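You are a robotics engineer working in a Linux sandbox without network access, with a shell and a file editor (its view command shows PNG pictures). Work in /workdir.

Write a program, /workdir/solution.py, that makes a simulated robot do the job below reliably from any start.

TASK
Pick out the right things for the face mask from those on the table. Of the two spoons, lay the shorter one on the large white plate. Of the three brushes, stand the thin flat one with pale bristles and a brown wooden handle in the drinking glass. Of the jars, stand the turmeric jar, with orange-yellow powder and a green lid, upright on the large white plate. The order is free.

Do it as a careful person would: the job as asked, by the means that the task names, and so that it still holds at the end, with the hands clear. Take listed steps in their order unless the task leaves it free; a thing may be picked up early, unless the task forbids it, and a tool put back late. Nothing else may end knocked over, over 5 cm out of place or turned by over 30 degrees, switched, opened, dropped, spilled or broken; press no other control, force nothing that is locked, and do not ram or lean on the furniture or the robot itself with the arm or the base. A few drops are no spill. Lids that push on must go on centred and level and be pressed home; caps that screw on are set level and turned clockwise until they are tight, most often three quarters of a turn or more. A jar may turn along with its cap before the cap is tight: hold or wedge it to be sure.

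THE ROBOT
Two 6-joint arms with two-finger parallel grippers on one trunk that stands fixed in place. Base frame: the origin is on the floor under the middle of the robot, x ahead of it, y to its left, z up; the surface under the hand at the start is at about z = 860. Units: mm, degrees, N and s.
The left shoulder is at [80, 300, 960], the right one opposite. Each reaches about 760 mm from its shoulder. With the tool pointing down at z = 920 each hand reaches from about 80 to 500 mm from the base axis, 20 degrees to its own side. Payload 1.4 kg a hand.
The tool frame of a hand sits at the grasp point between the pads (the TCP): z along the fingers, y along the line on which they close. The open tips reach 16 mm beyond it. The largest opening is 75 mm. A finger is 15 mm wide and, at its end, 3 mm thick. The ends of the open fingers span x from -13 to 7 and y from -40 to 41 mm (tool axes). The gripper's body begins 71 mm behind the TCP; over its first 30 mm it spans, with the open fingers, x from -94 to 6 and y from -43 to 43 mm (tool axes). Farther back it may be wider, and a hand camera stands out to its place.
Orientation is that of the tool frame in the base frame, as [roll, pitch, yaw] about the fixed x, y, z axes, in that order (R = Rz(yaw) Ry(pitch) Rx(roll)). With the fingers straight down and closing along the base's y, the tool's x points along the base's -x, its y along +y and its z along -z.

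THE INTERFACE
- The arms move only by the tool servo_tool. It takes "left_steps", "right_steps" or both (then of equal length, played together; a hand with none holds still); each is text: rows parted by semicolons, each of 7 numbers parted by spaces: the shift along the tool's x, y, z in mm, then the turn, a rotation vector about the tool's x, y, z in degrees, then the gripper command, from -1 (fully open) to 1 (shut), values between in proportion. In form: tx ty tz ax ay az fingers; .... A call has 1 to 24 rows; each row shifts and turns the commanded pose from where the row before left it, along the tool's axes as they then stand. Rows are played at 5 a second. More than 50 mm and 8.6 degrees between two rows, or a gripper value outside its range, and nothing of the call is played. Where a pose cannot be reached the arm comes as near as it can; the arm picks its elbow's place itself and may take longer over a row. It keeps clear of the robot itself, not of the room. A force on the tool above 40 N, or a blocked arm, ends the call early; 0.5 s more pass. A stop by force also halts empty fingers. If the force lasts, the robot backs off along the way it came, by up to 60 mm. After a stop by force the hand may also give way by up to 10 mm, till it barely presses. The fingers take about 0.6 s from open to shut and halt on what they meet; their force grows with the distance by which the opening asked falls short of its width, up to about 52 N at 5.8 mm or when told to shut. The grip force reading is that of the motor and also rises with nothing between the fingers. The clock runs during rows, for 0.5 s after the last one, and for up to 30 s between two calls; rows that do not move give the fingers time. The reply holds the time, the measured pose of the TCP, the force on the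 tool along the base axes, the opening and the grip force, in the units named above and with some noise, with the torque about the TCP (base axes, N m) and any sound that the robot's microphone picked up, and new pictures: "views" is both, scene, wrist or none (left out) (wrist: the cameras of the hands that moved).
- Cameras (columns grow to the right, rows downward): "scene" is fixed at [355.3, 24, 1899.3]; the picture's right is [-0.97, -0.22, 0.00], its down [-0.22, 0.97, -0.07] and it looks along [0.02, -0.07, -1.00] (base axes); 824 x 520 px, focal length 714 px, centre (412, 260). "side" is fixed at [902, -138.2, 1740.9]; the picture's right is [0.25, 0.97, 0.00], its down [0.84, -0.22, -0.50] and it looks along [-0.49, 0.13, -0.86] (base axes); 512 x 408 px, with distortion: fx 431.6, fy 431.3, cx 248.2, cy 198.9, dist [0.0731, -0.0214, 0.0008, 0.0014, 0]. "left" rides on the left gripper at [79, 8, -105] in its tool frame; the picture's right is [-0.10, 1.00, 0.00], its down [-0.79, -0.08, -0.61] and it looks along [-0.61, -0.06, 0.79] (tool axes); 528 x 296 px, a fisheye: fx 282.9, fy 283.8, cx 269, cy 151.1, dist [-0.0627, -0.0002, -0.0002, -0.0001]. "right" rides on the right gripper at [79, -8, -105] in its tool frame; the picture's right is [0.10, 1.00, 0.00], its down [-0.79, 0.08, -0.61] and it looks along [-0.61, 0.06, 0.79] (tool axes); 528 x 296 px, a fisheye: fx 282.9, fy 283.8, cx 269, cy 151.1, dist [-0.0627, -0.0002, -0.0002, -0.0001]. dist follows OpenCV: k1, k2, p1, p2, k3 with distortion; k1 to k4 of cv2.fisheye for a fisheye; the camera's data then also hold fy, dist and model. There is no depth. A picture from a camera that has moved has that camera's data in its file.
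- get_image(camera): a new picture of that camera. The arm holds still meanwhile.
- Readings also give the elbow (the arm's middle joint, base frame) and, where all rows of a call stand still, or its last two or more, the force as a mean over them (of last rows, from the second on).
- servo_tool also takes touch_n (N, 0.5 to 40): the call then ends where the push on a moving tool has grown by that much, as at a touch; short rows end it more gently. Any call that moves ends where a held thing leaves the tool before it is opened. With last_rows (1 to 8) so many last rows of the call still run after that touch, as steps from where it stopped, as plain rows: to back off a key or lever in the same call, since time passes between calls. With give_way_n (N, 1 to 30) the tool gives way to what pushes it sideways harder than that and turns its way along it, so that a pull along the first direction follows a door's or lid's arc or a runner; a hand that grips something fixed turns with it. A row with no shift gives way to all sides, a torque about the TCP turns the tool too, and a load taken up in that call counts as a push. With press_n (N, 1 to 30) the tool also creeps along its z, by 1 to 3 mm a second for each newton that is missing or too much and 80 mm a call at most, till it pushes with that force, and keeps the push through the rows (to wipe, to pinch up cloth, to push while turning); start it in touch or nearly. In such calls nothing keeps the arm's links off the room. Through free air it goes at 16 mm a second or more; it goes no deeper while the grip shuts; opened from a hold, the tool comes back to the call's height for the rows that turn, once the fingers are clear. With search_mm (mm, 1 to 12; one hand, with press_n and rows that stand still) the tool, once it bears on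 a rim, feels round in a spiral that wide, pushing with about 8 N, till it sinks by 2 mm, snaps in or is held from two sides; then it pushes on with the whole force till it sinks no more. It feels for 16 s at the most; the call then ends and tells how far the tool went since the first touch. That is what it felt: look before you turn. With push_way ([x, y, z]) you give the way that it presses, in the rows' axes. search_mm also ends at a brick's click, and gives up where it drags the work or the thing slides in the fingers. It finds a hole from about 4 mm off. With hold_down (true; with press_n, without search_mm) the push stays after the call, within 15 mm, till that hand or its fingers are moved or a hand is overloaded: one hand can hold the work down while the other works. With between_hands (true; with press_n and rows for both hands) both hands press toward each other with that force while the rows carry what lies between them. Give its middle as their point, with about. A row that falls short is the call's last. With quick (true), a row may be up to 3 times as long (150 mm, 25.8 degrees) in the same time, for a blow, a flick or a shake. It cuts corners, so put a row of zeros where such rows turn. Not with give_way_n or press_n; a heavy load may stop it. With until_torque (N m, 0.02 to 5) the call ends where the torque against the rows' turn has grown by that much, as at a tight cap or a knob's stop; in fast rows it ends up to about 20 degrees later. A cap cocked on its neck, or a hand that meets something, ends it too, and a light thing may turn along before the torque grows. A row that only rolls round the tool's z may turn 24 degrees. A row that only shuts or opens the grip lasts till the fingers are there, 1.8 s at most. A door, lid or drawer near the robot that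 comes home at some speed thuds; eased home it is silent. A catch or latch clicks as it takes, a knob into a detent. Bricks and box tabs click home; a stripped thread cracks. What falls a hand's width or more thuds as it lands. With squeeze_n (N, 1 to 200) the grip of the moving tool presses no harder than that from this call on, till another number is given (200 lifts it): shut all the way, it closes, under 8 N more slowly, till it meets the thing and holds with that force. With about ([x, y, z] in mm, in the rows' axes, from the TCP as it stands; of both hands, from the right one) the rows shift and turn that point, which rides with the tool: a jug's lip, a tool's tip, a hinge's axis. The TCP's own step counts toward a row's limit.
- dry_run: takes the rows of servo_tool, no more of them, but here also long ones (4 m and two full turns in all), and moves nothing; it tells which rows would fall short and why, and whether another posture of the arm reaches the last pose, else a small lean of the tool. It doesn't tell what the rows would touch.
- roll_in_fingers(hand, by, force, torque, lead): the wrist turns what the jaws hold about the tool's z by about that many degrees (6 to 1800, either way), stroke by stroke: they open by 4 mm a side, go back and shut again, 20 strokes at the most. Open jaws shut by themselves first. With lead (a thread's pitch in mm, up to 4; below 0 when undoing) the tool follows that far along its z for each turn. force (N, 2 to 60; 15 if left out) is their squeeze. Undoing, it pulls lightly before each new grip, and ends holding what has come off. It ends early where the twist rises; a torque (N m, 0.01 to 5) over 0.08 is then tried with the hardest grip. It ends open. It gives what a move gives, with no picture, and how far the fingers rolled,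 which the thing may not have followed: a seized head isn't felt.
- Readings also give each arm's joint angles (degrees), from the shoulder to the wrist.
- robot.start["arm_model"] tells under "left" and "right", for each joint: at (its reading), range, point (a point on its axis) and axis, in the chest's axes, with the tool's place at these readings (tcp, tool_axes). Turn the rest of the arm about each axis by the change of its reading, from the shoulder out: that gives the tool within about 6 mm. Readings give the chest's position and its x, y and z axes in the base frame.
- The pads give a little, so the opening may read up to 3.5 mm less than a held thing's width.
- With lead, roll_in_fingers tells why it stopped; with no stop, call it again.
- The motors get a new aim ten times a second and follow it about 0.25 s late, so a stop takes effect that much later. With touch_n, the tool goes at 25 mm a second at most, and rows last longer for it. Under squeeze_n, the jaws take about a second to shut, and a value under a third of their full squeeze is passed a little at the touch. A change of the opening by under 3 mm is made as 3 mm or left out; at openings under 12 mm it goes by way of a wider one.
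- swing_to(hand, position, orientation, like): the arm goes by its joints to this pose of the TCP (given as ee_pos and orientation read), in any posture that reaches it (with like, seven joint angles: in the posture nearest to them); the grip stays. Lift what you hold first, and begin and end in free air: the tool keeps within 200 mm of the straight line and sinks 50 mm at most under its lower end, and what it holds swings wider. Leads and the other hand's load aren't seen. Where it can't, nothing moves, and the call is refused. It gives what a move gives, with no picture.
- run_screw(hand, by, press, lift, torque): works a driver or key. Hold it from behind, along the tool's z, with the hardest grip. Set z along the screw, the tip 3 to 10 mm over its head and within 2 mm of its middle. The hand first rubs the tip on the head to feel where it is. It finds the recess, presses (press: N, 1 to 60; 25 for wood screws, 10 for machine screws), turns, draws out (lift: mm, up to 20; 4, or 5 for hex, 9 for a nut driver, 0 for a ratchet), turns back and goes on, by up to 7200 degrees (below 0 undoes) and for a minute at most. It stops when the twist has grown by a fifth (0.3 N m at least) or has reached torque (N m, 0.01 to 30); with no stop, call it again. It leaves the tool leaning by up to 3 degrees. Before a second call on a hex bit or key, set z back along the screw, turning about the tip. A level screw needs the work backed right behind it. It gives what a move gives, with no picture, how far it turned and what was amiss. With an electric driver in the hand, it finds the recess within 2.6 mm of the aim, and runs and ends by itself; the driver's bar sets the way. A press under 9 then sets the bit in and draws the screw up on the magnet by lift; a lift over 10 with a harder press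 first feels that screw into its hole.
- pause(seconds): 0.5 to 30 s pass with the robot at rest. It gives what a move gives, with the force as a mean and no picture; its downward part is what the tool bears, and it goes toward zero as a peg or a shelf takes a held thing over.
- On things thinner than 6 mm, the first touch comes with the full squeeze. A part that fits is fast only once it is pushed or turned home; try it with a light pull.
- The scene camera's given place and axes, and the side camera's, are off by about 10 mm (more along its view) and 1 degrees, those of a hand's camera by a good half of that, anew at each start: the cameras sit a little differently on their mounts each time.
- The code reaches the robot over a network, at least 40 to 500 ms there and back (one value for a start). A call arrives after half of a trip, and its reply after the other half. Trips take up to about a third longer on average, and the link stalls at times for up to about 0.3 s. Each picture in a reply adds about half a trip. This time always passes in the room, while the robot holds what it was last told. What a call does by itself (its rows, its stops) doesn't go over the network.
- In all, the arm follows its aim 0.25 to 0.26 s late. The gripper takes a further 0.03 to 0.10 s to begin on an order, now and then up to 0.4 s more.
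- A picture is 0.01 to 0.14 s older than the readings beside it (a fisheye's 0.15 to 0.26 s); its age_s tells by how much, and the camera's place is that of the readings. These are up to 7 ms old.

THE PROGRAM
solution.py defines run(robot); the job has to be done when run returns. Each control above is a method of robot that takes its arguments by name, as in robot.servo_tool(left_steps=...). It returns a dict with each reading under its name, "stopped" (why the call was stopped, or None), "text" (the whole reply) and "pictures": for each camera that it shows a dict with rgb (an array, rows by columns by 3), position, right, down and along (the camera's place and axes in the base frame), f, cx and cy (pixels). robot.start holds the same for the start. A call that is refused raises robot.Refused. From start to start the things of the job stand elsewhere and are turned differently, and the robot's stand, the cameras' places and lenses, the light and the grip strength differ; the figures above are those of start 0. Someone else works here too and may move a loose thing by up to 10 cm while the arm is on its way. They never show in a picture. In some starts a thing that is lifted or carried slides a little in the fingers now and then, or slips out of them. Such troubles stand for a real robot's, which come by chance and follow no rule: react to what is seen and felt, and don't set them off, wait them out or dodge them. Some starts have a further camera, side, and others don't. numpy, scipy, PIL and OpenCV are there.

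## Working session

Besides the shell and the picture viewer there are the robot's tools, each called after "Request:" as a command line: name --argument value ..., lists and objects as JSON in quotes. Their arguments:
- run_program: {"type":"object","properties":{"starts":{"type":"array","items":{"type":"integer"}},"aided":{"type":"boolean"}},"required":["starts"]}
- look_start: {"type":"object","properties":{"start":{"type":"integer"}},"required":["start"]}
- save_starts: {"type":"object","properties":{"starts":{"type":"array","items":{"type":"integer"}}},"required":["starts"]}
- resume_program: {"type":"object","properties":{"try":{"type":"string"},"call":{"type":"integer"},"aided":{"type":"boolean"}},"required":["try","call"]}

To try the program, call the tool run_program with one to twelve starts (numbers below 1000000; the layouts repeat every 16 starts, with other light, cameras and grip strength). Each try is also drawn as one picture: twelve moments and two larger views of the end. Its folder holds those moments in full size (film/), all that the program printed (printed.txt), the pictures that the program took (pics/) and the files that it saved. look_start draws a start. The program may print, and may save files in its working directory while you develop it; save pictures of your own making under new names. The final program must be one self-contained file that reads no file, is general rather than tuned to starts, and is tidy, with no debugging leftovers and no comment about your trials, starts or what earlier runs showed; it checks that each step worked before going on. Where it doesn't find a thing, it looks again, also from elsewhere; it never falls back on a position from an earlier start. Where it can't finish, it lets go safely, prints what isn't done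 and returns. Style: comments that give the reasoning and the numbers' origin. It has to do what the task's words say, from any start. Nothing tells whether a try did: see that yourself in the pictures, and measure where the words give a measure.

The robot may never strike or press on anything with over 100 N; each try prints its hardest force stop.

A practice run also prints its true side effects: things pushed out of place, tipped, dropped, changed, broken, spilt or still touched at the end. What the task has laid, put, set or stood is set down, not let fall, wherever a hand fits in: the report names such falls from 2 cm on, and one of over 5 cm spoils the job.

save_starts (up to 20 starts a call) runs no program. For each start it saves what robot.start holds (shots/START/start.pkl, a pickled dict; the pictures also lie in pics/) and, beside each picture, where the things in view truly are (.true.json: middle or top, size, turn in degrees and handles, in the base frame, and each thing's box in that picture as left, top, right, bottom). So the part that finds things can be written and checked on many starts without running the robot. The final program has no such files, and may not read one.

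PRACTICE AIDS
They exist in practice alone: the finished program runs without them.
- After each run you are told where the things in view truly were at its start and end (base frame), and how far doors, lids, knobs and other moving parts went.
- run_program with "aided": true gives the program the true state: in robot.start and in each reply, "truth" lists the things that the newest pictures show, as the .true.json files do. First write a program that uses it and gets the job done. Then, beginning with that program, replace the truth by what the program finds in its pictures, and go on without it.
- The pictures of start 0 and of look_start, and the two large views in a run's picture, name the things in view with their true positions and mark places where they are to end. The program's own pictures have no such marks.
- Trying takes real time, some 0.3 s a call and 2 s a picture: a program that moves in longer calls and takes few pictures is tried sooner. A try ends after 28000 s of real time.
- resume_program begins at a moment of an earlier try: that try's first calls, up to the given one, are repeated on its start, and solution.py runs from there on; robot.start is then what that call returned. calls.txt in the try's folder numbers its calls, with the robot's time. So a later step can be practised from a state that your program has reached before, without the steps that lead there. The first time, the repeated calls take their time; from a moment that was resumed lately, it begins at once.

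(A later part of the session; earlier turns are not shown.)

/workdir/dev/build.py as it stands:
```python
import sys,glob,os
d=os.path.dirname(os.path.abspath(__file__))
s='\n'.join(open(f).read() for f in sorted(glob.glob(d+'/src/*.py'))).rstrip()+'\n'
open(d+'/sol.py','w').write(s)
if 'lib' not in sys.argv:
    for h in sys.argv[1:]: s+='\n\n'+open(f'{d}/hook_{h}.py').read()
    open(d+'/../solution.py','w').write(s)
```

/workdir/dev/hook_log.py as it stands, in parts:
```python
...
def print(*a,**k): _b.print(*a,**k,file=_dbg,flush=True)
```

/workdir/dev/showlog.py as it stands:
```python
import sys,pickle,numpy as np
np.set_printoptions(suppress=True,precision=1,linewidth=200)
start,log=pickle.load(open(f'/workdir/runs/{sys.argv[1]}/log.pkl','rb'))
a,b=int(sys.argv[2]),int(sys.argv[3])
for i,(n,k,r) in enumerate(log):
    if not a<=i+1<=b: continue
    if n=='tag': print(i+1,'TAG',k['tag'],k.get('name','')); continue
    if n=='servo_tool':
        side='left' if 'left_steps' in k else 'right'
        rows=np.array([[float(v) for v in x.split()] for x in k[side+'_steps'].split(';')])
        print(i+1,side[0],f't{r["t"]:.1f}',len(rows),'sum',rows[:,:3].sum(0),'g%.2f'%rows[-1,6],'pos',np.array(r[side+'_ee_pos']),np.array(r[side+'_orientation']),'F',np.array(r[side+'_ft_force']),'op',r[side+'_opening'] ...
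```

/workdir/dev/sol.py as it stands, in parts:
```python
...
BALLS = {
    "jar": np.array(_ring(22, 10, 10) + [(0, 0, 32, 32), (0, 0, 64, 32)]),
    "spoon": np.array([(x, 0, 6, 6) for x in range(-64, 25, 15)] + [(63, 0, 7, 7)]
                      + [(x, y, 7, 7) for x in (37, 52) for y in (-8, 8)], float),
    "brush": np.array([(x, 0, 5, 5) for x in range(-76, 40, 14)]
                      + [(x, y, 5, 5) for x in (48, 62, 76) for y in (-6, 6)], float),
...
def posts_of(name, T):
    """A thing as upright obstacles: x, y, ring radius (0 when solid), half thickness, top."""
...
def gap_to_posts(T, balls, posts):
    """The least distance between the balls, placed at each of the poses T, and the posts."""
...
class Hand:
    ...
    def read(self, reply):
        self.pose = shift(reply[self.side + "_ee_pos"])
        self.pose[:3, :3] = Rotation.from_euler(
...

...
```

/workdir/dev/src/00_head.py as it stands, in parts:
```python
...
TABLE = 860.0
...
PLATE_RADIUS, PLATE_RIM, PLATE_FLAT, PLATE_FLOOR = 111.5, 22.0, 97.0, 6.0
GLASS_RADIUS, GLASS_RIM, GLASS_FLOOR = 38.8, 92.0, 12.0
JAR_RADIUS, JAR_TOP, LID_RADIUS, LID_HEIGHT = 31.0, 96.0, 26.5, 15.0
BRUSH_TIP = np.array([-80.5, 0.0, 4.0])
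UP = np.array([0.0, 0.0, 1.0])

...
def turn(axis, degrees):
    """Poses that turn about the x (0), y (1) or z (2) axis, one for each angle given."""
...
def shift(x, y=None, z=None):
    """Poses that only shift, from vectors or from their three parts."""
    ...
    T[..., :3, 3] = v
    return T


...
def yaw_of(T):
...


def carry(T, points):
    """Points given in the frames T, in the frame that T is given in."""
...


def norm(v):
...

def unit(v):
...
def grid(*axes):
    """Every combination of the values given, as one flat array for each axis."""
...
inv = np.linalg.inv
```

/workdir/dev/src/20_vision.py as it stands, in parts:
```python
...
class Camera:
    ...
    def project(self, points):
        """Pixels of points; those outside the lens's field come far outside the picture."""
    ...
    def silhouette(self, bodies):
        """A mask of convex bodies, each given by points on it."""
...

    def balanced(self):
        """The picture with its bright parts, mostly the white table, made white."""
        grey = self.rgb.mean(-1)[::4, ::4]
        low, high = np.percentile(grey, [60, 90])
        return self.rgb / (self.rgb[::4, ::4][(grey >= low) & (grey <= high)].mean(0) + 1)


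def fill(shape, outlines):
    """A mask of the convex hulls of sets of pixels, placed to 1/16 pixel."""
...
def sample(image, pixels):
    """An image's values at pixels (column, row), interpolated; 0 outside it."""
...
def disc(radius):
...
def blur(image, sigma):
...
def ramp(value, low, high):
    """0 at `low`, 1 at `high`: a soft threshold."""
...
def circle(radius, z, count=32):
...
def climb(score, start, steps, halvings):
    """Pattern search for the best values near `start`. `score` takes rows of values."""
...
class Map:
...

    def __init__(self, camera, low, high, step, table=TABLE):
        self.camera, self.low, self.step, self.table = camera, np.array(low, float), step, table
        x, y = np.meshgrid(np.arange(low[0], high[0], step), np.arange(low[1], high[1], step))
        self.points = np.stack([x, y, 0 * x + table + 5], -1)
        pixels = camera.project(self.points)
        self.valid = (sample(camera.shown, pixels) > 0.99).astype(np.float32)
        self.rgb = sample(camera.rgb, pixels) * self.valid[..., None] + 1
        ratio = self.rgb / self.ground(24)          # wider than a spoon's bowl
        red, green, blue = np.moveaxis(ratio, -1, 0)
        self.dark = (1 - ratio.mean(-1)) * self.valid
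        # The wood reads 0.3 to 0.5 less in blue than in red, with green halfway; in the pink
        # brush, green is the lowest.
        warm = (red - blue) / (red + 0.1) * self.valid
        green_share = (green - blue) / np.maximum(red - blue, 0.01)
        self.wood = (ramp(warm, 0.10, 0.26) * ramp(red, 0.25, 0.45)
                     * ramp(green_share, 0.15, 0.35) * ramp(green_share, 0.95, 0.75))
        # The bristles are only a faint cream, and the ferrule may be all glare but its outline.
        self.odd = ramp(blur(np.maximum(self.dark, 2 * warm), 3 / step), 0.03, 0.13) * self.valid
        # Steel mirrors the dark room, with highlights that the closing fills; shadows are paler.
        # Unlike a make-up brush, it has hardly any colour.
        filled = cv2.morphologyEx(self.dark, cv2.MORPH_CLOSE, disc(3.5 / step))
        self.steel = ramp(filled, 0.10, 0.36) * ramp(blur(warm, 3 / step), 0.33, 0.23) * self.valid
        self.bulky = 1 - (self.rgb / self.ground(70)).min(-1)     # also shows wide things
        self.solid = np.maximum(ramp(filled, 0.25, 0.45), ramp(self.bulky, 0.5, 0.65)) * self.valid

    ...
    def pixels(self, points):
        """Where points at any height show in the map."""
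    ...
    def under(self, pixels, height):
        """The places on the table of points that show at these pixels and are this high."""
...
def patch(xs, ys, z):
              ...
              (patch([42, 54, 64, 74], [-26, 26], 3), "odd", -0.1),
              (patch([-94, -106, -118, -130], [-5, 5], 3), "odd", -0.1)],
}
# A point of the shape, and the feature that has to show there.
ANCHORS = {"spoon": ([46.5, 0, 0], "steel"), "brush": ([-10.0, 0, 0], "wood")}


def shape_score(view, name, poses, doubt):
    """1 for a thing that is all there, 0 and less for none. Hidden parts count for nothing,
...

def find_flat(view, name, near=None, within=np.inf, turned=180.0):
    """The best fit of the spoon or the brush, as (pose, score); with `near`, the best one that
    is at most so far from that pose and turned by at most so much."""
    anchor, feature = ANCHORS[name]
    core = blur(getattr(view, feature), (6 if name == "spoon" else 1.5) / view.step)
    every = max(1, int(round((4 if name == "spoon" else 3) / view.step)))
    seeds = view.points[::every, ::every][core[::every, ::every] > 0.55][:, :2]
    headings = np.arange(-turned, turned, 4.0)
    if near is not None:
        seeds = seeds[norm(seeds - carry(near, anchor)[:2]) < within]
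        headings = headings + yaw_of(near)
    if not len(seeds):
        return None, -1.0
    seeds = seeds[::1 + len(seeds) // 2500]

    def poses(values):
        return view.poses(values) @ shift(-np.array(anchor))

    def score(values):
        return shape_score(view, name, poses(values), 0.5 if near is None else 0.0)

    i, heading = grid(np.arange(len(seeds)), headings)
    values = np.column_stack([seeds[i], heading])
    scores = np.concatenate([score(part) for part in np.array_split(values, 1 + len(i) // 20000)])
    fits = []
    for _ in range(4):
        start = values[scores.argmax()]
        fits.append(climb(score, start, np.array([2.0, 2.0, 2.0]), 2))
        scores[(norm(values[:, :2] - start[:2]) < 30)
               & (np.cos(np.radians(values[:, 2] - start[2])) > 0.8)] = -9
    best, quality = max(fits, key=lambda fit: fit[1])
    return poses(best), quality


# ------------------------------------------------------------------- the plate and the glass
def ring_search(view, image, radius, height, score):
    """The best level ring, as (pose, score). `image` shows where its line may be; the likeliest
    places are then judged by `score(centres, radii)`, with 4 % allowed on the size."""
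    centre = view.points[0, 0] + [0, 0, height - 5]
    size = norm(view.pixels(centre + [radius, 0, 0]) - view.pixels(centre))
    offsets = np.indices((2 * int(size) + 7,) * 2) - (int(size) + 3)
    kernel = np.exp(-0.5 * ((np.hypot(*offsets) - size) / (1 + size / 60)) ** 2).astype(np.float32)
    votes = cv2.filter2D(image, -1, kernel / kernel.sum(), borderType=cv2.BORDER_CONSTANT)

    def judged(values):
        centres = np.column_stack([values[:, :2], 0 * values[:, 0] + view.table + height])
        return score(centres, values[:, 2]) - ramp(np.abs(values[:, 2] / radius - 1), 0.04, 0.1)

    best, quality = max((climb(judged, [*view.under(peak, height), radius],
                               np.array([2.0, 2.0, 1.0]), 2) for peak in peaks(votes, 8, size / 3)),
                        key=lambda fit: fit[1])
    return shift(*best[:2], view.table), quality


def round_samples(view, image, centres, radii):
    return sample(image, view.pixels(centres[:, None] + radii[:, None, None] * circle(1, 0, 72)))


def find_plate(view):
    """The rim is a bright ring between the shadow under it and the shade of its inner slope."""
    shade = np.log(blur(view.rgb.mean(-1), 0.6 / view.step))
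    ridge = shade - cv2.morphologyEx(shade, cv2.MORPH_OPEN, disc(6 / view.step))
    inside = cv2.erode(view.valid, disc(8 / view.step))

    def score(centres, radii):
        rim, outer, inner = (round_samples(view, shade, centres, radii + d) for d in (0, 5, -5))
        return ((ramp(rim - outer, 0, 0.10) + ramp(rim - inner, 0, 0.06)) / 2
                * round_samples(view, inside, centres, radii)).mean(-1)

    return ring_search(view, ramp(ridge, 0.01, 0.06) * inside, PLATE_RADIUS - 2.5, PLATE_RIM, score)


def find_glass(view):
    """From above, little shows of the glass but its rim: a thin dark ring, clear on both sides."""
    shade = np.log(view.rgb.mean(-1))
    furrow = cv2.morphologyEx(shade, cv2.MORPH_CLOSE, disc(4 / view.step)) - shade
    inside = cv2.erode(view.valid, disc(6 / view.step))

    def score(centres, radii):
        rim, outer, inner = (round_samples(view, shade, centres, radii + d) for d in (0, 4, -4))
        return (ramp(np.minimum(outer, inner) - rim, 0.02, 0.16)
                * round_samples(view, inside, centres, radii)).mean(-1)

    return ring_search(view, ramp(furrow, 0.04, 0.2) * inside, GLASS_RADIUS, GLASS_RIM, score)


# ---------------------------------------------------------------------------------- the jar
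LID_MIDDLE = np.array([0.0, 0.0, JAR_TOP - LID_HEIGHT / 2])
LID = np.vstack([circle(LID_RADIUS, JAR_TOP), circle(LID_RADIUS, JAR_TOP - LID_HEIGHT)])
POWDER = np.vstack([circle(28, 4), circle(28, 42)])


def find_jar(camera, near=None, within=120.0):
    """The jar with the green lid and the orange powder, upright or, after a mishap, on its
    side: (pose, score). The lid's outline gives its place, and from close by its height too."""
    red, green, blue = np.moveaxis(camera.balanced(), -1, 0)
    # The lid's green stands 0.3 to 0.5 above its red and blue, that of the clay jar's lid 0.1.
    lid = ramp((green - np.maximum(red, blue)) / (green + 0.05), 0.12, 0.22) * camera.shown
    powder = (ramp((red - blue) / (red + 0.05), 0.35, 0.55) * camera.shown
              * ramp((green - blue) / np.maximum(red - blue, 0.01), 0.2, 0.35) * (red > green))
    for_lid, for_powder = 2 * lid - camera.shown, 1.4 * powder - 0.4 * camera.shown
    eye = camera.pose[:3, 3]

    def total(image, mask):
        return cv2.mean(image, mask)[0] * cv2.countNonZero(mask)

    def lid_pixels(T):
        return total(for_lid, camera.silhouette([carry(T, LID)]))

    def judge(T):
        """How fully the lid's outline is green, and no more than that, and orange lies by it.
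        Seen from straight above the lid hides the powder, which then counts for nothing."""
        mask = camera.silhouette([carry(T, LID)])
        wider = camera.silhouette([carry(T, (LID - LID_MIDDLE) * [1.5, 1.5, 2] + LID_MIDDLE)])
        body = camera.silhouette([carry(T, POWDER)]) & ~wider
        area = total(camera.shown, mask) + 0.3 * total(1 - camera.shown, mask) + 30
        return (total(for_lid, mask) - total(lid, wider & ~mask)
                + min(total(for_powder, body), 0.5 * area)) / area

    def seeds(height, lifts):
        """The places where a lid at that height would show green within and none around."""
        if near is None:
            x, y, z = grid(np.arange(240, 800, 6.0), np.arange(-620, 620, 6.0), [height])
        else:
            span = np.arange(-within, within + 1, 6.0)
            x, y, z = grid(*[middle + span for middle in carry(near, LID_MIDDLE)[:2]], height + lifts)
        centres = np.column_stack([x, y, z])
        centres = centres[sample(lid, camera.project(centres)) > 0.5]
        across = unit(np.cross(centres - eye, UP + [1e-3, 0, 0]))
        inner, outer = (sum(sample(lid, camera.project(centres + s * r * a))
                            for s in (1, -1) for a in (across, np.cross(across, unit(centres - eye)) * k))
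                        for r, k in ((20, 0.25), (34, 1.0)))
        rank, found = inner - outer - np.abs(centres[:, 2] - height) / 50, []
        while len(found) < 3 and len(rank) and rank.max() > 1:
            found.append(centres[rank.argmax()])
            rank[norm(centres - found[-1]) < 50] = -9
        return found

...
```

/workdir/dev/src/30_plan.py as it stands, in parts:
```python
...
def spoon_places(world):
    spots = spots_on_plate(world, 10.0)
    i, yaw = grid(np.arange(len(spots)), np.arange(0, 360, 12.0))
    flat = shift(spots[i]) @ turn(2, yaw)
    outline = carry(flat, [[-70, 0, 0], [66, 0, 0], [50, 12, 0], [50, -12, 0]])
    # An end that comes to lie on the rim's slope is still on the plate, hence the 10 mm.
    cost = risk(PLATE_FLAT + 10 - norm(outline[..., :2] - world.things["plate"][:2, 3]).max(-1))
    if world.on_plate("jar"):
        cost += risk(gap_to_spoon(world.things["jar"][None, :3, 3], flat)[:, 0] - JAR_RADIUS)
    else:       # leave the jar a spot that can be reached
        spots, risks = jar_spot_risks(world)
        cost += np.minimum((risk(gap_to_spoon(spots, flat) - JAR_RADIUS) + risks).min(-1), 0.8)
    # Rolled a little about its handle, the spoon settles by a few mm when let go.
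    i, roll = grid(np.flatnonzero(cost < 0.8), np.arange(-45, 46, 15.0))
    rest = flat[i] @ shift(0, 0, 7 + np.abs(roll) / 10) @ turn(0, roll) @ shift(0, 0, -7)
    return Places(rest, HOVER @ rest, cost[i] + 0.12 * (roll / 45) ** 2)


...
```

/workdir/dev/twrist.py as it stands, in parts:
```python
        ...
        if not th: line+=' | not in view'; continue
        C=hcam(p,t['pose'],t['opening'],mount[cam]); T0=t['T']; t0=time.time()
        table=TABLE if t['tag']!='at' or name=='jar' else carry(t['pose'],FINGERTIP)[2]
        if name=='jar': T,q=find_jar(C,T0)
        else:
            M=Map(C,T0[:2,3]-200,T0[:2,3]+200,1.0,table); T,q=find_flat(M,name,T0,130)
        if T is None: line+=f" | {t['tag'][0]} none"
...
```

```bash
cd /workdir/dev; python3 showlog.py 007_start3 186 200 | cut -c1-190; python3 showlog.py 007_start7 72 86 | cut -c1-190;  python3 showlog.py 007_start9 29 40 | cut -c1-190; python3 showlog.py 007_start9 176 186 | cut -c1-190; python3 showlog.py 007_start9 212 229 | cut -c1-190; for s in 2 3 4 5 6 7 8 9; do grep -H '^grip' ../runs/007_start$s/dbg.txt | awk '{printf "%s %s  ",$2,$3}'; echo; done
```

```text
187 r t214.2 6 sum [0. 0. 0.] g1.00 pos [ 480.7 -290.   877.1] [177.2  -5.5  71.2] F [ 1.7 -1.2  4.2] op 9.5 58.7 
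188 TAG held brush
190 r t216.9 7 sum [ -0.2  -4.6 -40.8] g1.00 pos [ 461.7 -286.8  897.2] [178.4  -5.4  71.1] F [ 2.4 -0.9 -1.4] op 5.4 59.5 
191 r t218.5 4 sum [ 0.6  7.3 -9.8] g1.00 pos [ 468.  -289.1  912.2] [177.6  -5.5  71. ] F [-2.7  1.2 -2. ] op 5.4 59.1 
192 TAG lifted brush
195 r t225.5 23 sum [ 38.3 223.9 -74.6] g1.00 pos [ 626.7 -178.2 1069.3] [ 179.4   73.8 -166. ] F [-0.8 -0.2 -1.1] op 0.0 45.4 stopped in row 23 (right hand): the held thing left the tool; t
196 TAG setback brush
199 r t228.3 4 sum [0. 0. 0.] g-0.07 pos [ 626.7 -178.3 1069.4] [ 179.5   73.8 -165.9] F [-1.  -0.2 -1.1] op 40.1 0.1 
200 r t230.5 7 sum [-57.6   0.2 -56.7] g-0.07 pos [ 592.  -186.2 1131.7] [ 179.3   73.  -166.2] F [ 0.8  0.5 -0.4] op 40.1 0.1 
72 l t72.8 6 sum [0. 0. 0.] g1.00 pos [444.1  89.  909. ] [180.   46.  122.1] F [-2.7  1.3 -0.7] op 61.8 56.7 
73 TAG held jar
75 l t74.8 6 sum [-19.8 -10.8 -28.9] g1.00 pos [426.1  92.4 923.8] [-177.8   43.2  123.7] F [-0.2  0.9 -3.9] op 61.8 55.6 
76 l t76.3 4 sum [-8.9  1.3 -4.8] g1.00 pos [428.   91.7 934.7] [-177.9   43.2  123.7] F [-1.   1.4 -3.6] op 61.8 55.4 
77 l t77.6 3 sum [-9.1  2.  -2.6] g1.00 pos [431.4  89.2 944.6] [-178.2   43.5  123.5] F [-3.4  1.6 -6. ] op 61.8 56.3 
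78 TAG lifted jar
81 l t81.1 12 sum [-56.3 208.8  54.5] g1.00 pos [609.2 194.8 946.8] [-180.    42.8  169.5] F [-10.1   2.3  -4.8] op 61.1 51.2 
82 l t82.3 3 sum [-10.    4.6   8.7] g1.00 pos [627.2 196.9 949. ] [180.   43.7 169.9] F [-6.8  1.5 -2.5] op 62.3 0.2 
83 l t83.5 3 sum [ 3.6 -0.6 -2.3] g1.00 pos [632.  197.3 956.2] [179.6  45.3 169.7] F [ 5.8 -2.2  2.4] op 51.6 55.2 
84 TAG setback jar
29 l t30.6 6 sum [0. 0. 0.] g1.00 pos [460.8 132.6 869.9] [-179.6   36.6  119.1] F [ 0.5 -0.9  2.9] op 4.3 49.7 
30 TAG held spoon
32 l t32.8 7 sum [-20.2 -11.  -34.3] g1.00 pos [447.7 135.8 891.9] [-179.3   36.   119.2] F [ 1.1  0.2 -1.7] op 4.3 50.4 
33 l t34.2 4 sum [-9.8 -0.6 -7.6] g1.00 pos [447.1 134.1 901.9] [-178.8   35.8  119.5] F [ 0.6 -0.7 -2. ] op 4.3 50.3 
34 TAG lifted spoon
37 l t36.5 14 sum [-49.3 200.1 139.1] g1.00 pos [509.6 146.3 932.4] [154.3  34.5  97.7] F [ 4.8 -0.7  0.6] op 0.0 38.6 stopped in row 6 (left hand): the held thing left the tool; the command
38 TAG setback spoon
176 r t170.5 6 sum [0. 0. 0.] g1.00 pos [ 450.4 -251.   874.9] [180.   -5.2  97.2] F [-2.2  0.   4. ] op 9.7 50.1 
177 TAG held brush
179 r t172.7 7 sum [  4.3 -12.8 -38.3] g1.00 pos [ 436.  -251.6  897. ] [-178.4   -5.5   96.9] F [-0.6  0.2 -3.3] op 9.7 49.8 
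180 r t174.1 4 sum [  1.4   2.5 -11.8] g1.00 pos [ 438.4 -251.9  908.1] [-178.6   -5.5   96.9] F [-2.7  1.2 -2.3] op 10.4 1.0 
181 TAG lifted brush
184 r t175.6 21 sum [-81.4 269.6 -21.8] g1.00 pos [ 440.9 -251.   911. ] [-179.    -5.4   97.2] F [ 0.1  0.3 -0.4] op 0.0 38.6 stopped in row 1 (right hand): the held thing left the tool; th
185 TAG setback brush
212 r t201.1 6 sum [0. 0. 0.] g1.00 pos [ 412.5 -255.   874.9] [179.5  -5.2  89.2] F [ 1.6 -0.8  5.9] op 9.5 50.5 
213 TAG held brush
215 r t203.3 7 sum [  3.2 -11.3 -38.8] g1.00 pos [ 396.2 -255.3  897. ] [-179.2   -5.3   88.9] F [ 0.1  0.4 -1.9] op 9.4 50.0 
216 r t204.7 4 sum [  1.4   4.4 -11.8] g1.00 pos [ 401.3 -254.5  911.2] [-179.5   -5.3   89.1] F [-0.6  0.6 -1.3] op 9.4 49.9 
217 TAG lifted brush
220 r t210.1 22 sum [-52.6 325.6 -24.6] g1.00 pos [ 676.5 -102.6 1069.1] [ 178.6   73.9 -166.4] F [8.  2.4 2.5] op 8.5 50.2 
221 r t211.3 3 sum [-4.2  0.6 -3.2] g1.00 pos [ 675.1 -101.3 1069.9] [ 178.7   73.8 -166.2] F [ 3.9  0.6 -2.5] op 8.5 50.1 
222 r t212.5 3 sum [-3.7 -1.  -2. ] g1.00 pos [ 673.6 -102.7 1072.7] [ 178.7   73.7 -166.3] F [ 0.1 -0.2 -2.5] op 8.5 49.9 
223 TAG above brush
226 r t215.9 12 sum [97.2  0.2 20.7] g1.00 pos [ 667.  -105.4  996.4] [ 178.2   75.2 -166.8] F [0.  0.4 2.3] op 8.5 49.9 
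227 r t217.1 4 sum [10.8  0.5  3.9] g1.00 pos [ 667.2 -104.7  988.5] [ 178.1   75.6 -166.9] F [0.6 1.1 3.4] op 0.0 36.9 stopped in row 3 (right hand): the held thing left the tool; the comma
228 TAG setback brush
spoon 5.1  jar 60.3  brush 5.7  brush 8.4  
spoon 4.8  jar 61.9  brush 5.8  brush 9.5  
spoon 4.4  jar 61.5  brush 6.0  
spoon 4.7  jar 61.1  brush 5.7  
spoon 4.5  jar 59.9  brush 8.6  
spoon 4.5  jar 61.8  
spoon 4.8  jar 61.2  brush 5.8  
spoon 4.3  spoon 4.3  jar 61.0  brush 9.7  brush 9.5  
```

```bash
cd /workdir/dev; python3 - <<'E'
s=open('src/20_vision.py').read()
def rep(a,b,n=1):
    global s
    assert s.count(a)>=1,a
    s=s.replace(a,b)
rep('''    def balanced(self):''','''    def hide(self, T, balls):
        """Take what lies behind these balls, placed at T, as not shown."""
        centres = carry(T, balls[:, :3])
        sizes = balls[:, 3] * self.focal[0] / norm(centres - self.pose[:3, 3])
        for pixel, size in zip(self.project(centres), sizes):
            cv2.circle(self.shown, (int(pixel[0]), int(pixel[1])), int(size), 0, -1)

    def balanced(self):''')
rep('''        # Steel mirrors the dark room, with highlights that the closing fills; shadows are paler.
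        # Unlike a make-up brush, it has hardly any colour.
        filled = cv2.morphologyEx(self.dark, cv2.MORPH_CLOSE, disc(3.5 / step))
        self.steel = ramp(filled, 0.10, 0.36) * ramp(blur(warm, 3 / step), 0.33, 0.23) * self.valid
''','''        # Across a thing's outline the brightness changes by 3 % a mm or more, in a shadow by 1 %.
        self.shade = np.log(self.rgb.mean(-1))
        self.sharp = (np.hypot(*np.gradient(blur(self.shade, 1.0))) / step
                      * cv2.erode(self.valid, disc(4)))
        # Steel mirrors the dark room, with highlights that the closing fills; shadows are paler.
        # From close by it may be all glare but its outline. Unlike a make-up brush, it has
        # hardly any colour.
        filled = cv2.morphologyEx(self.dark, cv2.MORPH_CLOSE, disc(3.5 / step))
        self.steel = ramp(filled, 0.10, 0.36)
        if close:
            outlined = cv2.morphologyEx(self.sharp, cv2.MORPH_CLOSE, disc(6 / step))
            self.steel = np.maximum(self.steel, ramp(cv2.erode(outlined, disc(1.5 / step)), 0.02, 0.06))
        self.steel *= ramp(blur(warm, 3 / step), 0.33, 0.23) * self.valid
''')
rep("def __init__(self, camera, low, high, step, table=TABLE):","def __init__(self, camera, low, high, step, table=TABLE, close=False):")
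rep('''    shade = np.log(blur(view.rgb.mean(-1), 0.6 / view.step))
''','''    shade = blur(view.shade, 0.6 / view.step)
''')
rep('''    shade = np.log(view.rgb.mean(-1))
    furrow''','''    shade = view.shade
    furrow''')
rep('''              (patch([-94, -106, -118, -130], [-5, 5], 3), "odd", -0.1)],
}''','''              (patch([-94, -106, -118, -130], [-5, 5], 3), "odd", -0.1)],
    "handle's end": [(patch(np.linspace(-79, -49, 11), [-1, 1], 4), "wood", 1.0),
                     (patch(np.linspace(-100, -84, 6), [-2, 2], 4), "wood", -1.0),
                     (patch(np.linspace(-79, -49, 4), [-8, 8], 4), "wood", -1.0)],
}''')
rep('"brush": ([-10.0, 0, 0], "wood")','"brush": ([-26.0, 0, 0], "wood")')
rep('''def find_flat(view, name, near=None, within=np.inf, turned=180.0):
    """The best fit of the spoon or the brush, as (pose, score); with `near`, the best one that
    is at most so far from that pose and turned by at most so much."""''','''def find_flat(view, name, near=None, within=np.inf):
    """The best fit of the spoon or the brush, as (pose, score); with `near`, the best one at
    most so far from that pose. In glare the brush's ends look alike, so it counts as pointing
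    the other way than `near` only if that fits clearly better.""" ''' .rstrip())
rep('''    headings = np.arange(-turned, turned, 4.0)
    if near is not None:
        seeds = seeds[norm(seeds - carry(near, anchor)[:2]) < within]
        headings = headings + yaw_of(near)
''','''    if near is not None:
        seeds = seeds[norm(seeds - carry(near, anchor)[:2]) < within]
''')
rep('''        return shape_score(view, name, poses(values), 0.5 if near is None else 0.0)

    i, heading = grid(np.arange(len(seeds)), headings)''','''        if near is None:
            return shape_score(view, name, poses(values), 0.5)
        turned = 1 - np.cos(np.radians(values[:, 2] - yaw_of(near)))
        return shape_score(view, name, poses(values), 0.0) - 0.08 * turned

    i, heading = grid(np.arange(len(seeds)), np.arange(0, 360, 4.0))''')
rep('''    return poses(best), quality


# ------------------------------------------------------------------- the plate''','''    return poses(best), quality


def brush_poses(view, tips, directions):
    """Poses of the brush from its tip and direction, with its flat side to the camera."""
    x = unit(directions)
    y = unit(np.cross(view.camera.pose[:3, 3] - tips, x))
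    T = shift(tips)
    T[..., :3, :3] = np.stack([x, y, np.cross(x, y)], -1)
    return T @ shift(-BRUSH_TIP)


def find_standing_brush(view, glass):
    """The best fit with the tip on the glass's floor and the shaft on its rim: (pose, score)."""
    def poses(values):
        tips = glass[:3, 3] + np.column_stack([values[:, :2], 0 * values[:, 0] + GLASS_FLOOR])
        rims = carry(glass @ turn(2, values[:, 2]), [GLASS_RADIUS - 5, 0, GLASS_RIM])
        return brush_poses(view, tips, rims - tips)

    def score(values):
        return shape_score(view, "brush", poses(values), 0.0) - ramp(norm(values[:, :2]), 36, 44)

    values = np.column_stack(grid(*[np.arange(-36, 37, 4.0)] * 2, np.arange(0, 360, 8.0)))
    best, quality = climb(score, values[score(values).argmax()], np.array([2.0, 2.0, 4.0]), 1)
    return poses(best[None])[0], quality


def find_held_tip(view, T):
    """How far, sideways, the tip of the brush in the hand is from where it would be at the
    pose T: (shift, score)."""
    def score(values):
        tips = carry(T, BRUSH_TIP) + np.column_stack([values[:, :2], 0 * values[:, 0]])
        poses = brush_poses(view, tips, T[:3, 0] + values[:, 2:] * across)
        return shape_score(view, "handle's end", poses, 0.0)

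    across = brush_poses(view, carry(T, BRUSH_TIP), T[:3, 0])[:3, 1]
    values = np.column_stack(grid(*[np.arange(-44, 45, 2.0)] * 2, np.linspace(-0.2, 0.2, 5)))
    best, quality = climb(score, values[score(values).argmax()], np.array([1.0, 1.0, 0.05]), 1)
    return np.array([*best[:2], 0.0]), quality


# ------------------------------------------------------------------- the plate''')
i=s.index('# ---------------------------------------------------------------------------------- the jar')
s=s[:i]+'''# ---------------------------------------------------------------------------------- the jar
LID_MIDDLE = np.array([0.0, 0.0, JAR_TOP - LID_HEIGHT / 2])
LID = np.vstack([circle(LID_RADIUS, JAR_TOP), circle(LID_RADIUS, JAR_TOP - LID_HEIGHT)])
POWDER = np.vstack([circle(26.7, 4), circle(26.7, 36)])


def find_jar(camera, near=None, within=np.inf):
    """The jar with the green lid and the orange powder, upright or, after a mishap, on its
    side, as (pose, score); with `near`, the best fit at most so far from that pose."""
    red, green, blue = np.moveaxis(camera.balanced(), -1, 0)
    # The lid's green stands 0.2 to 0.5 above its red and blue, that of the clay jar's lid 0.1.
    # The powder's blue is 0.5 to 0.7 below its red, the label's 0.2.
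    lid = ramp((green - np.maximum(red, blue)) / (green + 0.05), 0.10, 0.18) * camera.shown
    powder = (ramp((red - blue) / (red + 0.05), 0.28, 0.44) * camera.shown
              * ramp((green - blue) / np.maximum(red - blue, 0.01), 0.2, 0.35) * (red > green))
    # The label may hide most of the powder, so what isn't orange counts against a fit only a little.
    for_lid, for_powder = 2 * lid - camera.shown, 2 * powder - 0.4 * camera.shown
    eye = camera.pose[:3, 3]

    def total(image, mask):
        return cv2.mean(image, mask)[0] * cv2.countNonZero(mask)

    def masks(T):
        top = camera.silhouette([carry(T, LID)])
        return top, camera.silhouette([carry(T, POWDER)]) & ~top

    def pixels_right(T):
        top, body = masks(T)
        return total(for_lid, top) + total(for_powder, body)

    def judge(T):
        """How fully the lid's outline is green, and no more than that, and the powder's orange.
        Seen from straight above the lid hides the powder, which then counts for nothing."""
        top, body = masks(T)
        around = camera.silhouette([carry(T, (LID - LID_MIDDLE) * [1.4, 1.4, 1.5] + LID_MIDDLE)])
        return ((pixels_right(T) - total(lid, around & ~top))
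                / (total(camera.shown, top) + 0.5 * total(camera.shown, body) + 200))

    def seeds(height, lifts):
        """The places where a lid at that height would show green within and none around."""
        x, y, z = grid(np.arange(240, 800, 6.0), np.arange(-620, 620, 6.0), height + lifts)
        centres = np.column_stack([x, y, z])
        if near is not None:
            centres = centres[norm(centres - carry(near, LID_MIDDLE)) < within]
        centres = centres[sample(lid, camera.project(centres)) > 0.5]
        across = unit(np.cross(centres - eye, UP + [1e-3, 0, 0]))
        upward = np.cross(across, unit(centres - eye))
        inner, outer = (sum(sample(lid, camera.project(centres + way))
                            for way in (a * across, -a * across, b * upward, -b * upward))
                        for a, b in ((20, 5), (34, 34)))
        rank, found = inner - outer - np.abs(centres[:, 2] - height) / 50, []
        while len(found) < 3 and len(rank) and rank.max() > 1:
            found.append(centres[rank.argmax()])
            rank[norm(centres - found[-1]) < 50] = -9
        return found

    def upright(seed):
        """Search along the line of sight and across it. From afar the outlines say little of
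        the height, so leaving the table's costs a pixel at 2 mm; from close by, their
        thousands of pixels outweigh that."""
        ray = unit(seed - 45 * UP - eye)
        across = unit(np.cross(ray, UP + [1e-3, 0, 0]))
        axes = np.array([2 * ray, across, np.cross(across, ray)])

        def score(rows):
            return np.array([pixels_right(shift(foot)) - (foot[2] - TABLE) ** 2 / 4
                             for foot in seed - LID_MIDDLE + rows @ axes])

        return shift(seed - LID_MIDDLE + climb(score, np.zeros(3), 4.0, 2)[0] @ axes)

    def lying(seed):
        def pose(row):
            return (shift(row[0], row[1], TABLE + JAR_RADIUS - 1) @ turn(2, row[2])
                    @ turn(1, 90) @ shift(-LID_MIDDLE))

        def score(rows):
            return np.array([pixels_right(pose(row)) for row in rows])

        rows = np.column_stack(grid(seed[:1], seed[1:2], np.arange(0, 360, 15.0)))
        return pose(climb(score, rows[score(rows).argmax()], 4.0, 2)[0])

    # From close by the lid may be out of the picture, so the place expected is a seed too.
    starts = seeds(TABLE + LID_MIDDLE[2], np.array([-14.0, 0, 14]))
    poses = [upright(seed) for seed in starts + ([] if near is None else [carry(near, LID_MIDDLE)])]
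    if max(map(judge, poses), default=0) < 0.9:
        poses += [lying(seed) for seed in seeds(TABLE + JAR_RADIUS, np.zeros(1))]
    poses = [T for T in poses if near is None or norm(carry(T, [0, 0, 45]) - carry(near, [0, 0, 45])) < within]
    # On its side the jar shows all its powder, so that such a fit has to score higher.
    return max(((T, judge(T) - 0.4 * (T[2, 2] < 0.7)) for T in poses),
               key=lambda fit: fit[1], default=(None, -1.0))


# ------------------------------------------------------------- the table and what else is on it
def find_edge(view):
    """A pose on the table's front edge with x pointing onto the table, or None. It is the
    farthest straight line that is all along brighter beyond than before."""
    x, heading = grid(np.arange(210, 480, 3.0), np.arange(-10, 10.1, 1.0))
    poses = shift(x, 0, TABLE) @ turn(2, heading)
    before, beyond = (view.pixels(carry(poses, patch([d], np.arange(-500, 501, 10.0), 0)))
                      for d in (-7, 7))
    shown = sample(view.valid, before) * sample(view.valid, beyond)
    steps = ramp(sample(view.shade, beyond) - sample(view.shade, before), 0.03, 0.15)
    scores = (steps * shown).sum(-1) / (shown.sum(-1) + 5)
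    return poses[(scores + x / 1000).argmax()] if scores.max() > 0.55 else None


def find_clutter(view, free):
    """Posts that cover whatever has an outline where `free` says that no known thing is. One
    picture doesn't tell heights: what is as thin as a handle is taken as low, and what is as
    wide as a jar as high as one."""
    marks = ((view.sharp > 0.016) | (view.solid > 0.5)) & free
    marks = cv2.morphologyEx(marks.astype(np.uint8), cv2.MORPH_CLOSE, disc(5 / view.step))
    outlines = [c[:, 0].astype(float) for c in cv2.findContours(
        marks, cv2.RETR_EXTERNAL, cv2.CHAIN_APPROX_SIMPLE)[0]
        if cv2.contourArea(c) * view.step ** 2 > 150]
    # Glass bowls show only arcs of their rim, so each outline is filled to its hull.
    depth = cv2.distanceTransform(fill(marks.shape, outlines) & free, cv2.DIST_L2, 5)
    posts = []
    while depth.max() * view.step > 4 and len(posts) < 150:
        _, size, _, pixel = cv2.minMaxLoc(depth)
        radius = size * view.step
        posts.append([*view.under(pixel, 5), 0, radius, TABLE + 20 + 80 * ramp(radius, 13, 30)])
        cv2.circle(depth, pixel, int(size + 8 / view.step), 0, -1)
    return np.array(posts).reshape(-1, 5)
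'''
open('src/20_vision.py','w').write(s)
E
cat > src/25_world.py <<'E'
class World:
    """What stands where, in the frame of the arms' readings."""

    # The least score of a fit that is believed. True ones mostly score 0.8 and more, the other
    # spoon, brushes and jars under 0.4.
    SURE = {"plate": 0.45, "glass": 0.5, "jar": 0.45, "spoon": 0.58, "brush": 0.55}

    def __init__(self):
        self.things = {}
        self.clutter = np.zeros((0, 5))
        self.edge = shift(300, 0, TABLE)

    def note(self, view, name, last):
        """Look for a thing in a map; tells whether it is there. Where it `last` was, a poorer
        fit will do, as it may be partly hidden."""
        if name in ("plate", "glass"):
            fits = [(find_plate if name == "plate" else find_glass)(view)]
        elif name == "jar":
            fits = [find_jar(view.camera)]
        else:
            fits = [find_flat(view, name)]
            if last is not None:
                T, quality = find_flat(view, name, last, 35)
                fits.append((T, quality + 0.2))
        if name == "brush" and "glass" in self.things:
            # Standing, it also passes for a brush that lies through the glass, which can't be.
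            glass = self.things["glass"]
            fits = [(T, quality - 0.5 * (gap_to_posts(T, BALLS[name], posts_of("glass", glass)) < 0))
                    for T, quality in fits if T is not None]
            T, quality = find_standing_brush(view, glass)
            fits.append((T, quality + 0.2))
        T, quality = max(fits, key=lambda fit: fit[1])
        print("   note", name, [round(float(q), 2) for _, q in fits], None if T is None else T[:3, 3].round())  # DEV
        if quality < self.SURE[name]:
            return False
        self.things[name] = T
        if name in BALLS and abs(T[2, 2]) > 0.99:
            T[2, 3] = TABLE + (PLATE_FLOOR if self.on_plate(name) else 0)
        return True

    def note_the_rest(self, view):
        """The table's edge, and all other things on it."""
        edge = find_edge(view)
        if edge is None:        # the table reaches at least as near as what is on it
            edge = shift(min([450.0] + [(p[:, 0] - p[:, 2] - p[:, 3]).min() for p in (
                posts_of(name, T) for name, T in self.things.items())]), 0, TABLE)
        self.edge = edge
        known = []
        for x, y, ring, half, top in self.posts(clutter=False):
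            # 14 mm more all round take in the blur and the dark edge of its shadow.
            radius = ring + half + 14
            known.append(view.pixels(np.vstack([circle(radius, TABLE), circle(radius, top)]) + [x, y, 0]))
        self.clutter = find_clutter(view, (fill(view.valid.shape, known) == 0)
                                    & (self.table_under(view.points) > 12))

    def posts(self, but=None, clutter=True):
        return np.concatenate([self.clutter[:None if clutter else 0]] + [
            posts_of(name, T) for name, T in self.things.items() if name != but])

    def table_under(self, points):
        """How far points are behind the table's front edge."""
        return carry(inv(self.edge), points)[..., 0]

    def off_plate_centre(self, points):
        return norm(points[..., :2] - self.things["plate"][:2, 3])

    def room(self, points):
        """How far points are from the table's edge and from the plate."""
        return np.minimum(self.table_under(points), self.off_plate_centre(points) - PLATE_RADIUS)

    def on_plate(self, name):
        return (name in self.things and "plate" in self.things
                and self.off_plate_centre(self.things[name][:3, 3]) < PLATE_FLAT)

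    def done(self, name):
        """Whether the thing is as the task wants it, with 3 mm for the picture's error."""
        if name not in self.things or GOAL[name] not in self.things:
            return False
        T = self.things[name]
        if name == "brush":
            return T[2, 0] > 0.6
        if name == "jar":
            return T[2, 2] > 0.7 and self.off_plate_centre(T[:3, 3]) < PLATE_FLAT - JAR_RADIUS + 8
        return self.off_plate_centre(carry(T, SPOON_OUTLINE)).max() < PLATE_RADIUS + 3
E
python3 - <<'E'
s=open('/workdir/dev/src/00_head.py').read()
s=s.replace('''UP = np.array''','''SPOON_OUTLINE = np.array([[-70.0, 0, 0], [68, 0, 0], [50, 13, 0], [50, -13, 0]])
GOAL = {"spoon": "plate", "jar": "plate", "brush": "glass"}
UP = np.array''')
open('/workdir/dev/src/00_head.py','w').write(s)
s=open('/workdir/dev/src/30_plan.py').read()
s=s.replace("carry(flat, [[-70, 0, 0], [66, 0, 0], [50, 12, 0], [50, -12, 0]])","carry(flat, SPOON_OUTLINE)")
open('/workdir/dev/src/30_plan.py','w').write(s)
s=open('/workdir/dev/twrist.py').read()
s=s.replace("T,q=find_jar(C,T0)","T,q=find_jar(C,T0,W)").replace("1.0,table); T,q=find_flat(M,name,T0,130)","1.0,table,t['tag']!='far'); T,q=find_flat(M,name,T0,W)")
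s=s.replace("T0=t['T']; t0=time.time()","T0=shift(*th[0]['centre'][:2],860)@turn(2,th[0]['yaw']); W=55 if t['tag']=='far' else 45; t0=time.time()")
open('/workdir/dev/twrist.py','w').write(s)
E
python3 build.py lib; python3 twrist.py '00[67]*' spoon;python3 twrist.py '00[67]*' brush;  python3 twrist.py '00[67]*' jar
```

```text
start0 | f 0.84   8  -2   0    2 | n 0.95   5   0   0    2 | a 0.72   9  -1   1    2 0.1s
start1 | f 0.70  11  -5   0   -1 | n 0.56  25  -5   0   -1 | a 0.64   7  -3   4   -2 0.1s
start2 | f 0.89  16   2   0   -0 | n 0.57 -28  -6   0   -3 | a 0.72 -16  -1   5   -1 0.1s
start3 | f 0.44  -3   7   0    1 | n 0.62  -1   5   0    2 | a 0.78   9  -0   3    2 0.1s
start4 | f 0.96  -4  -5   0    4 | n 0.85  -7  -5   0    4 | a 0.93 -11  -1   0    4 0.1s
start5 | f 0.94 -11  -7   0    2 | n 0.83  -6  -4   0    4 | a 0.86 -12  -3   2    4 0.1s
start6 | f 0.89  -8  -2   0   -0 | n 0.90  -1   1   0   -2 | a 0.76  -8   3  -0   -0 0.1s
start7 | f 0.98  -1   3   0   -2 | n 0.45   9   4   0   -0 | a 0.77 -11   3   1   -2 0.1s
start8 | f 0.64   6   1   0   -0 | n 0.65   7   2   0    0 | a 0.75   1  -2  -0   -3 0.1s
start9 | f 0.66 -21  -8   0    5 | n 0.69 -26  -2   0    1 | a 0.39 -25   3  -2    0 0.1s
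start9 | f 0.68 -20  -6   0    2 | n 0.69 -26  -3   0    2 | a 0.41 -19   1  -2    2 0.1s
start0 | f 0.91  -7   2   0    1 | n 0.72 -26  -1   0   -0 | a 0.80   1  -1   1    2 0.1s
start1 | f 0.85  -6 -10   0    2 | n 0.86  -9  -6   0    2 | a 0.88   2  -3   5    2 0.1s
start1 | f 0.91 -11   2   0    1 | n 0.78  -5   1   0    2 | a 0.78  -5   0   2    0 0.1s
start2 | f 0.43   3   3   0    2 | n 0.80   2   5   0    2 | a 0.74   5   3  -0    2 0.1s
start2 | f 0.55  -7  -6   0    3 | n 0.61  -5  -6   0    1 | a 0.82  -3  -4  -1    3 0.1s
start3 | f 0.98 -11  -2   0    4 | n 0.86 -11  -3   0    4 | a 0.78  -7  -2   4    4 0.1s
start3 | f 0.92  -6   4   0    5 | n 0.73  -2  -1   0    4 | a 0.77  -1  -3   1    4 0.1s
start4 | f 0.98   3  -7   0    1 | n 0.67   5  -4   0    1 | a 0.73   0  -3   2    1 0.1s
start5 | f 0.85  11  20   0    2 | n 0.71   5  12   0   -0 | a 0.89   7   9   4    1 0.1s
start6 | f 0.87  12   2   0   -4 | n 0.78   1   0   0   -4 | a 0.74   0   1  -2   -3 0.1s
start8 | f 0.88  13   1   0    4 | n 0.81  11   1   0    3 | a 0.87   4  -1   2    3 0.1s
start9 | f 0.93  -7  -0   0    2 | n 0.75  -3  -3   0    2 | a 0.76  -3  -3  -1    3 0.1s
start9 | f 0.94  -5  -0   0    2 | n 0.60  -1  -4   0    1 | a 0.75  -2  -3  -1    4 0.1s
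start0 | f 1.58  -4   0  -1 | n 1.70  -3  -1   1 | a 1.83   1  -1   4 0.1s
start1 | f 0.74 -10   6   4 | n 1.01  -6   4   3 | a 0.86  -1   4   4 0.2s
start2 | f 0.34 -18  15   5 | n 1.07  -9  11   8 | a 1.26   9   8  12 0.1s
start3 | f 0.56  -2   5  -6 | n 0.78   1   1  -3 | a 0.89  11  -4   3 0.2s
start4 | f 0.57  -6   1 -13 | n 0.66  -3   0  -9 | a 0.91   1  -1  -4 0.1s
start5 | f 1.60 -12  16   6 | n 1.61  -7  12   5 | a 2.09   4   8  10 0.1s
start6 | f 0.75  -4   3   9 | n 0.84  -4  -0   8 | a 1.56  -1  -5   9 0.0s
start7 | f 1.44 -11  -1  -3 | n 1.65 -10  -2  -0 | a 1.85   1   0   5 0.2s
start8 | f 1.28 -12  -1 -13 | n 1.53  -9  -3  -9 | a 1.52  -6  -3  -5 0.1s
start9 | f 1.04  -4  -3 -17 | n 1.07  -2  -2 -10 | a 1.19  -2  -2  -8 0.1s
```

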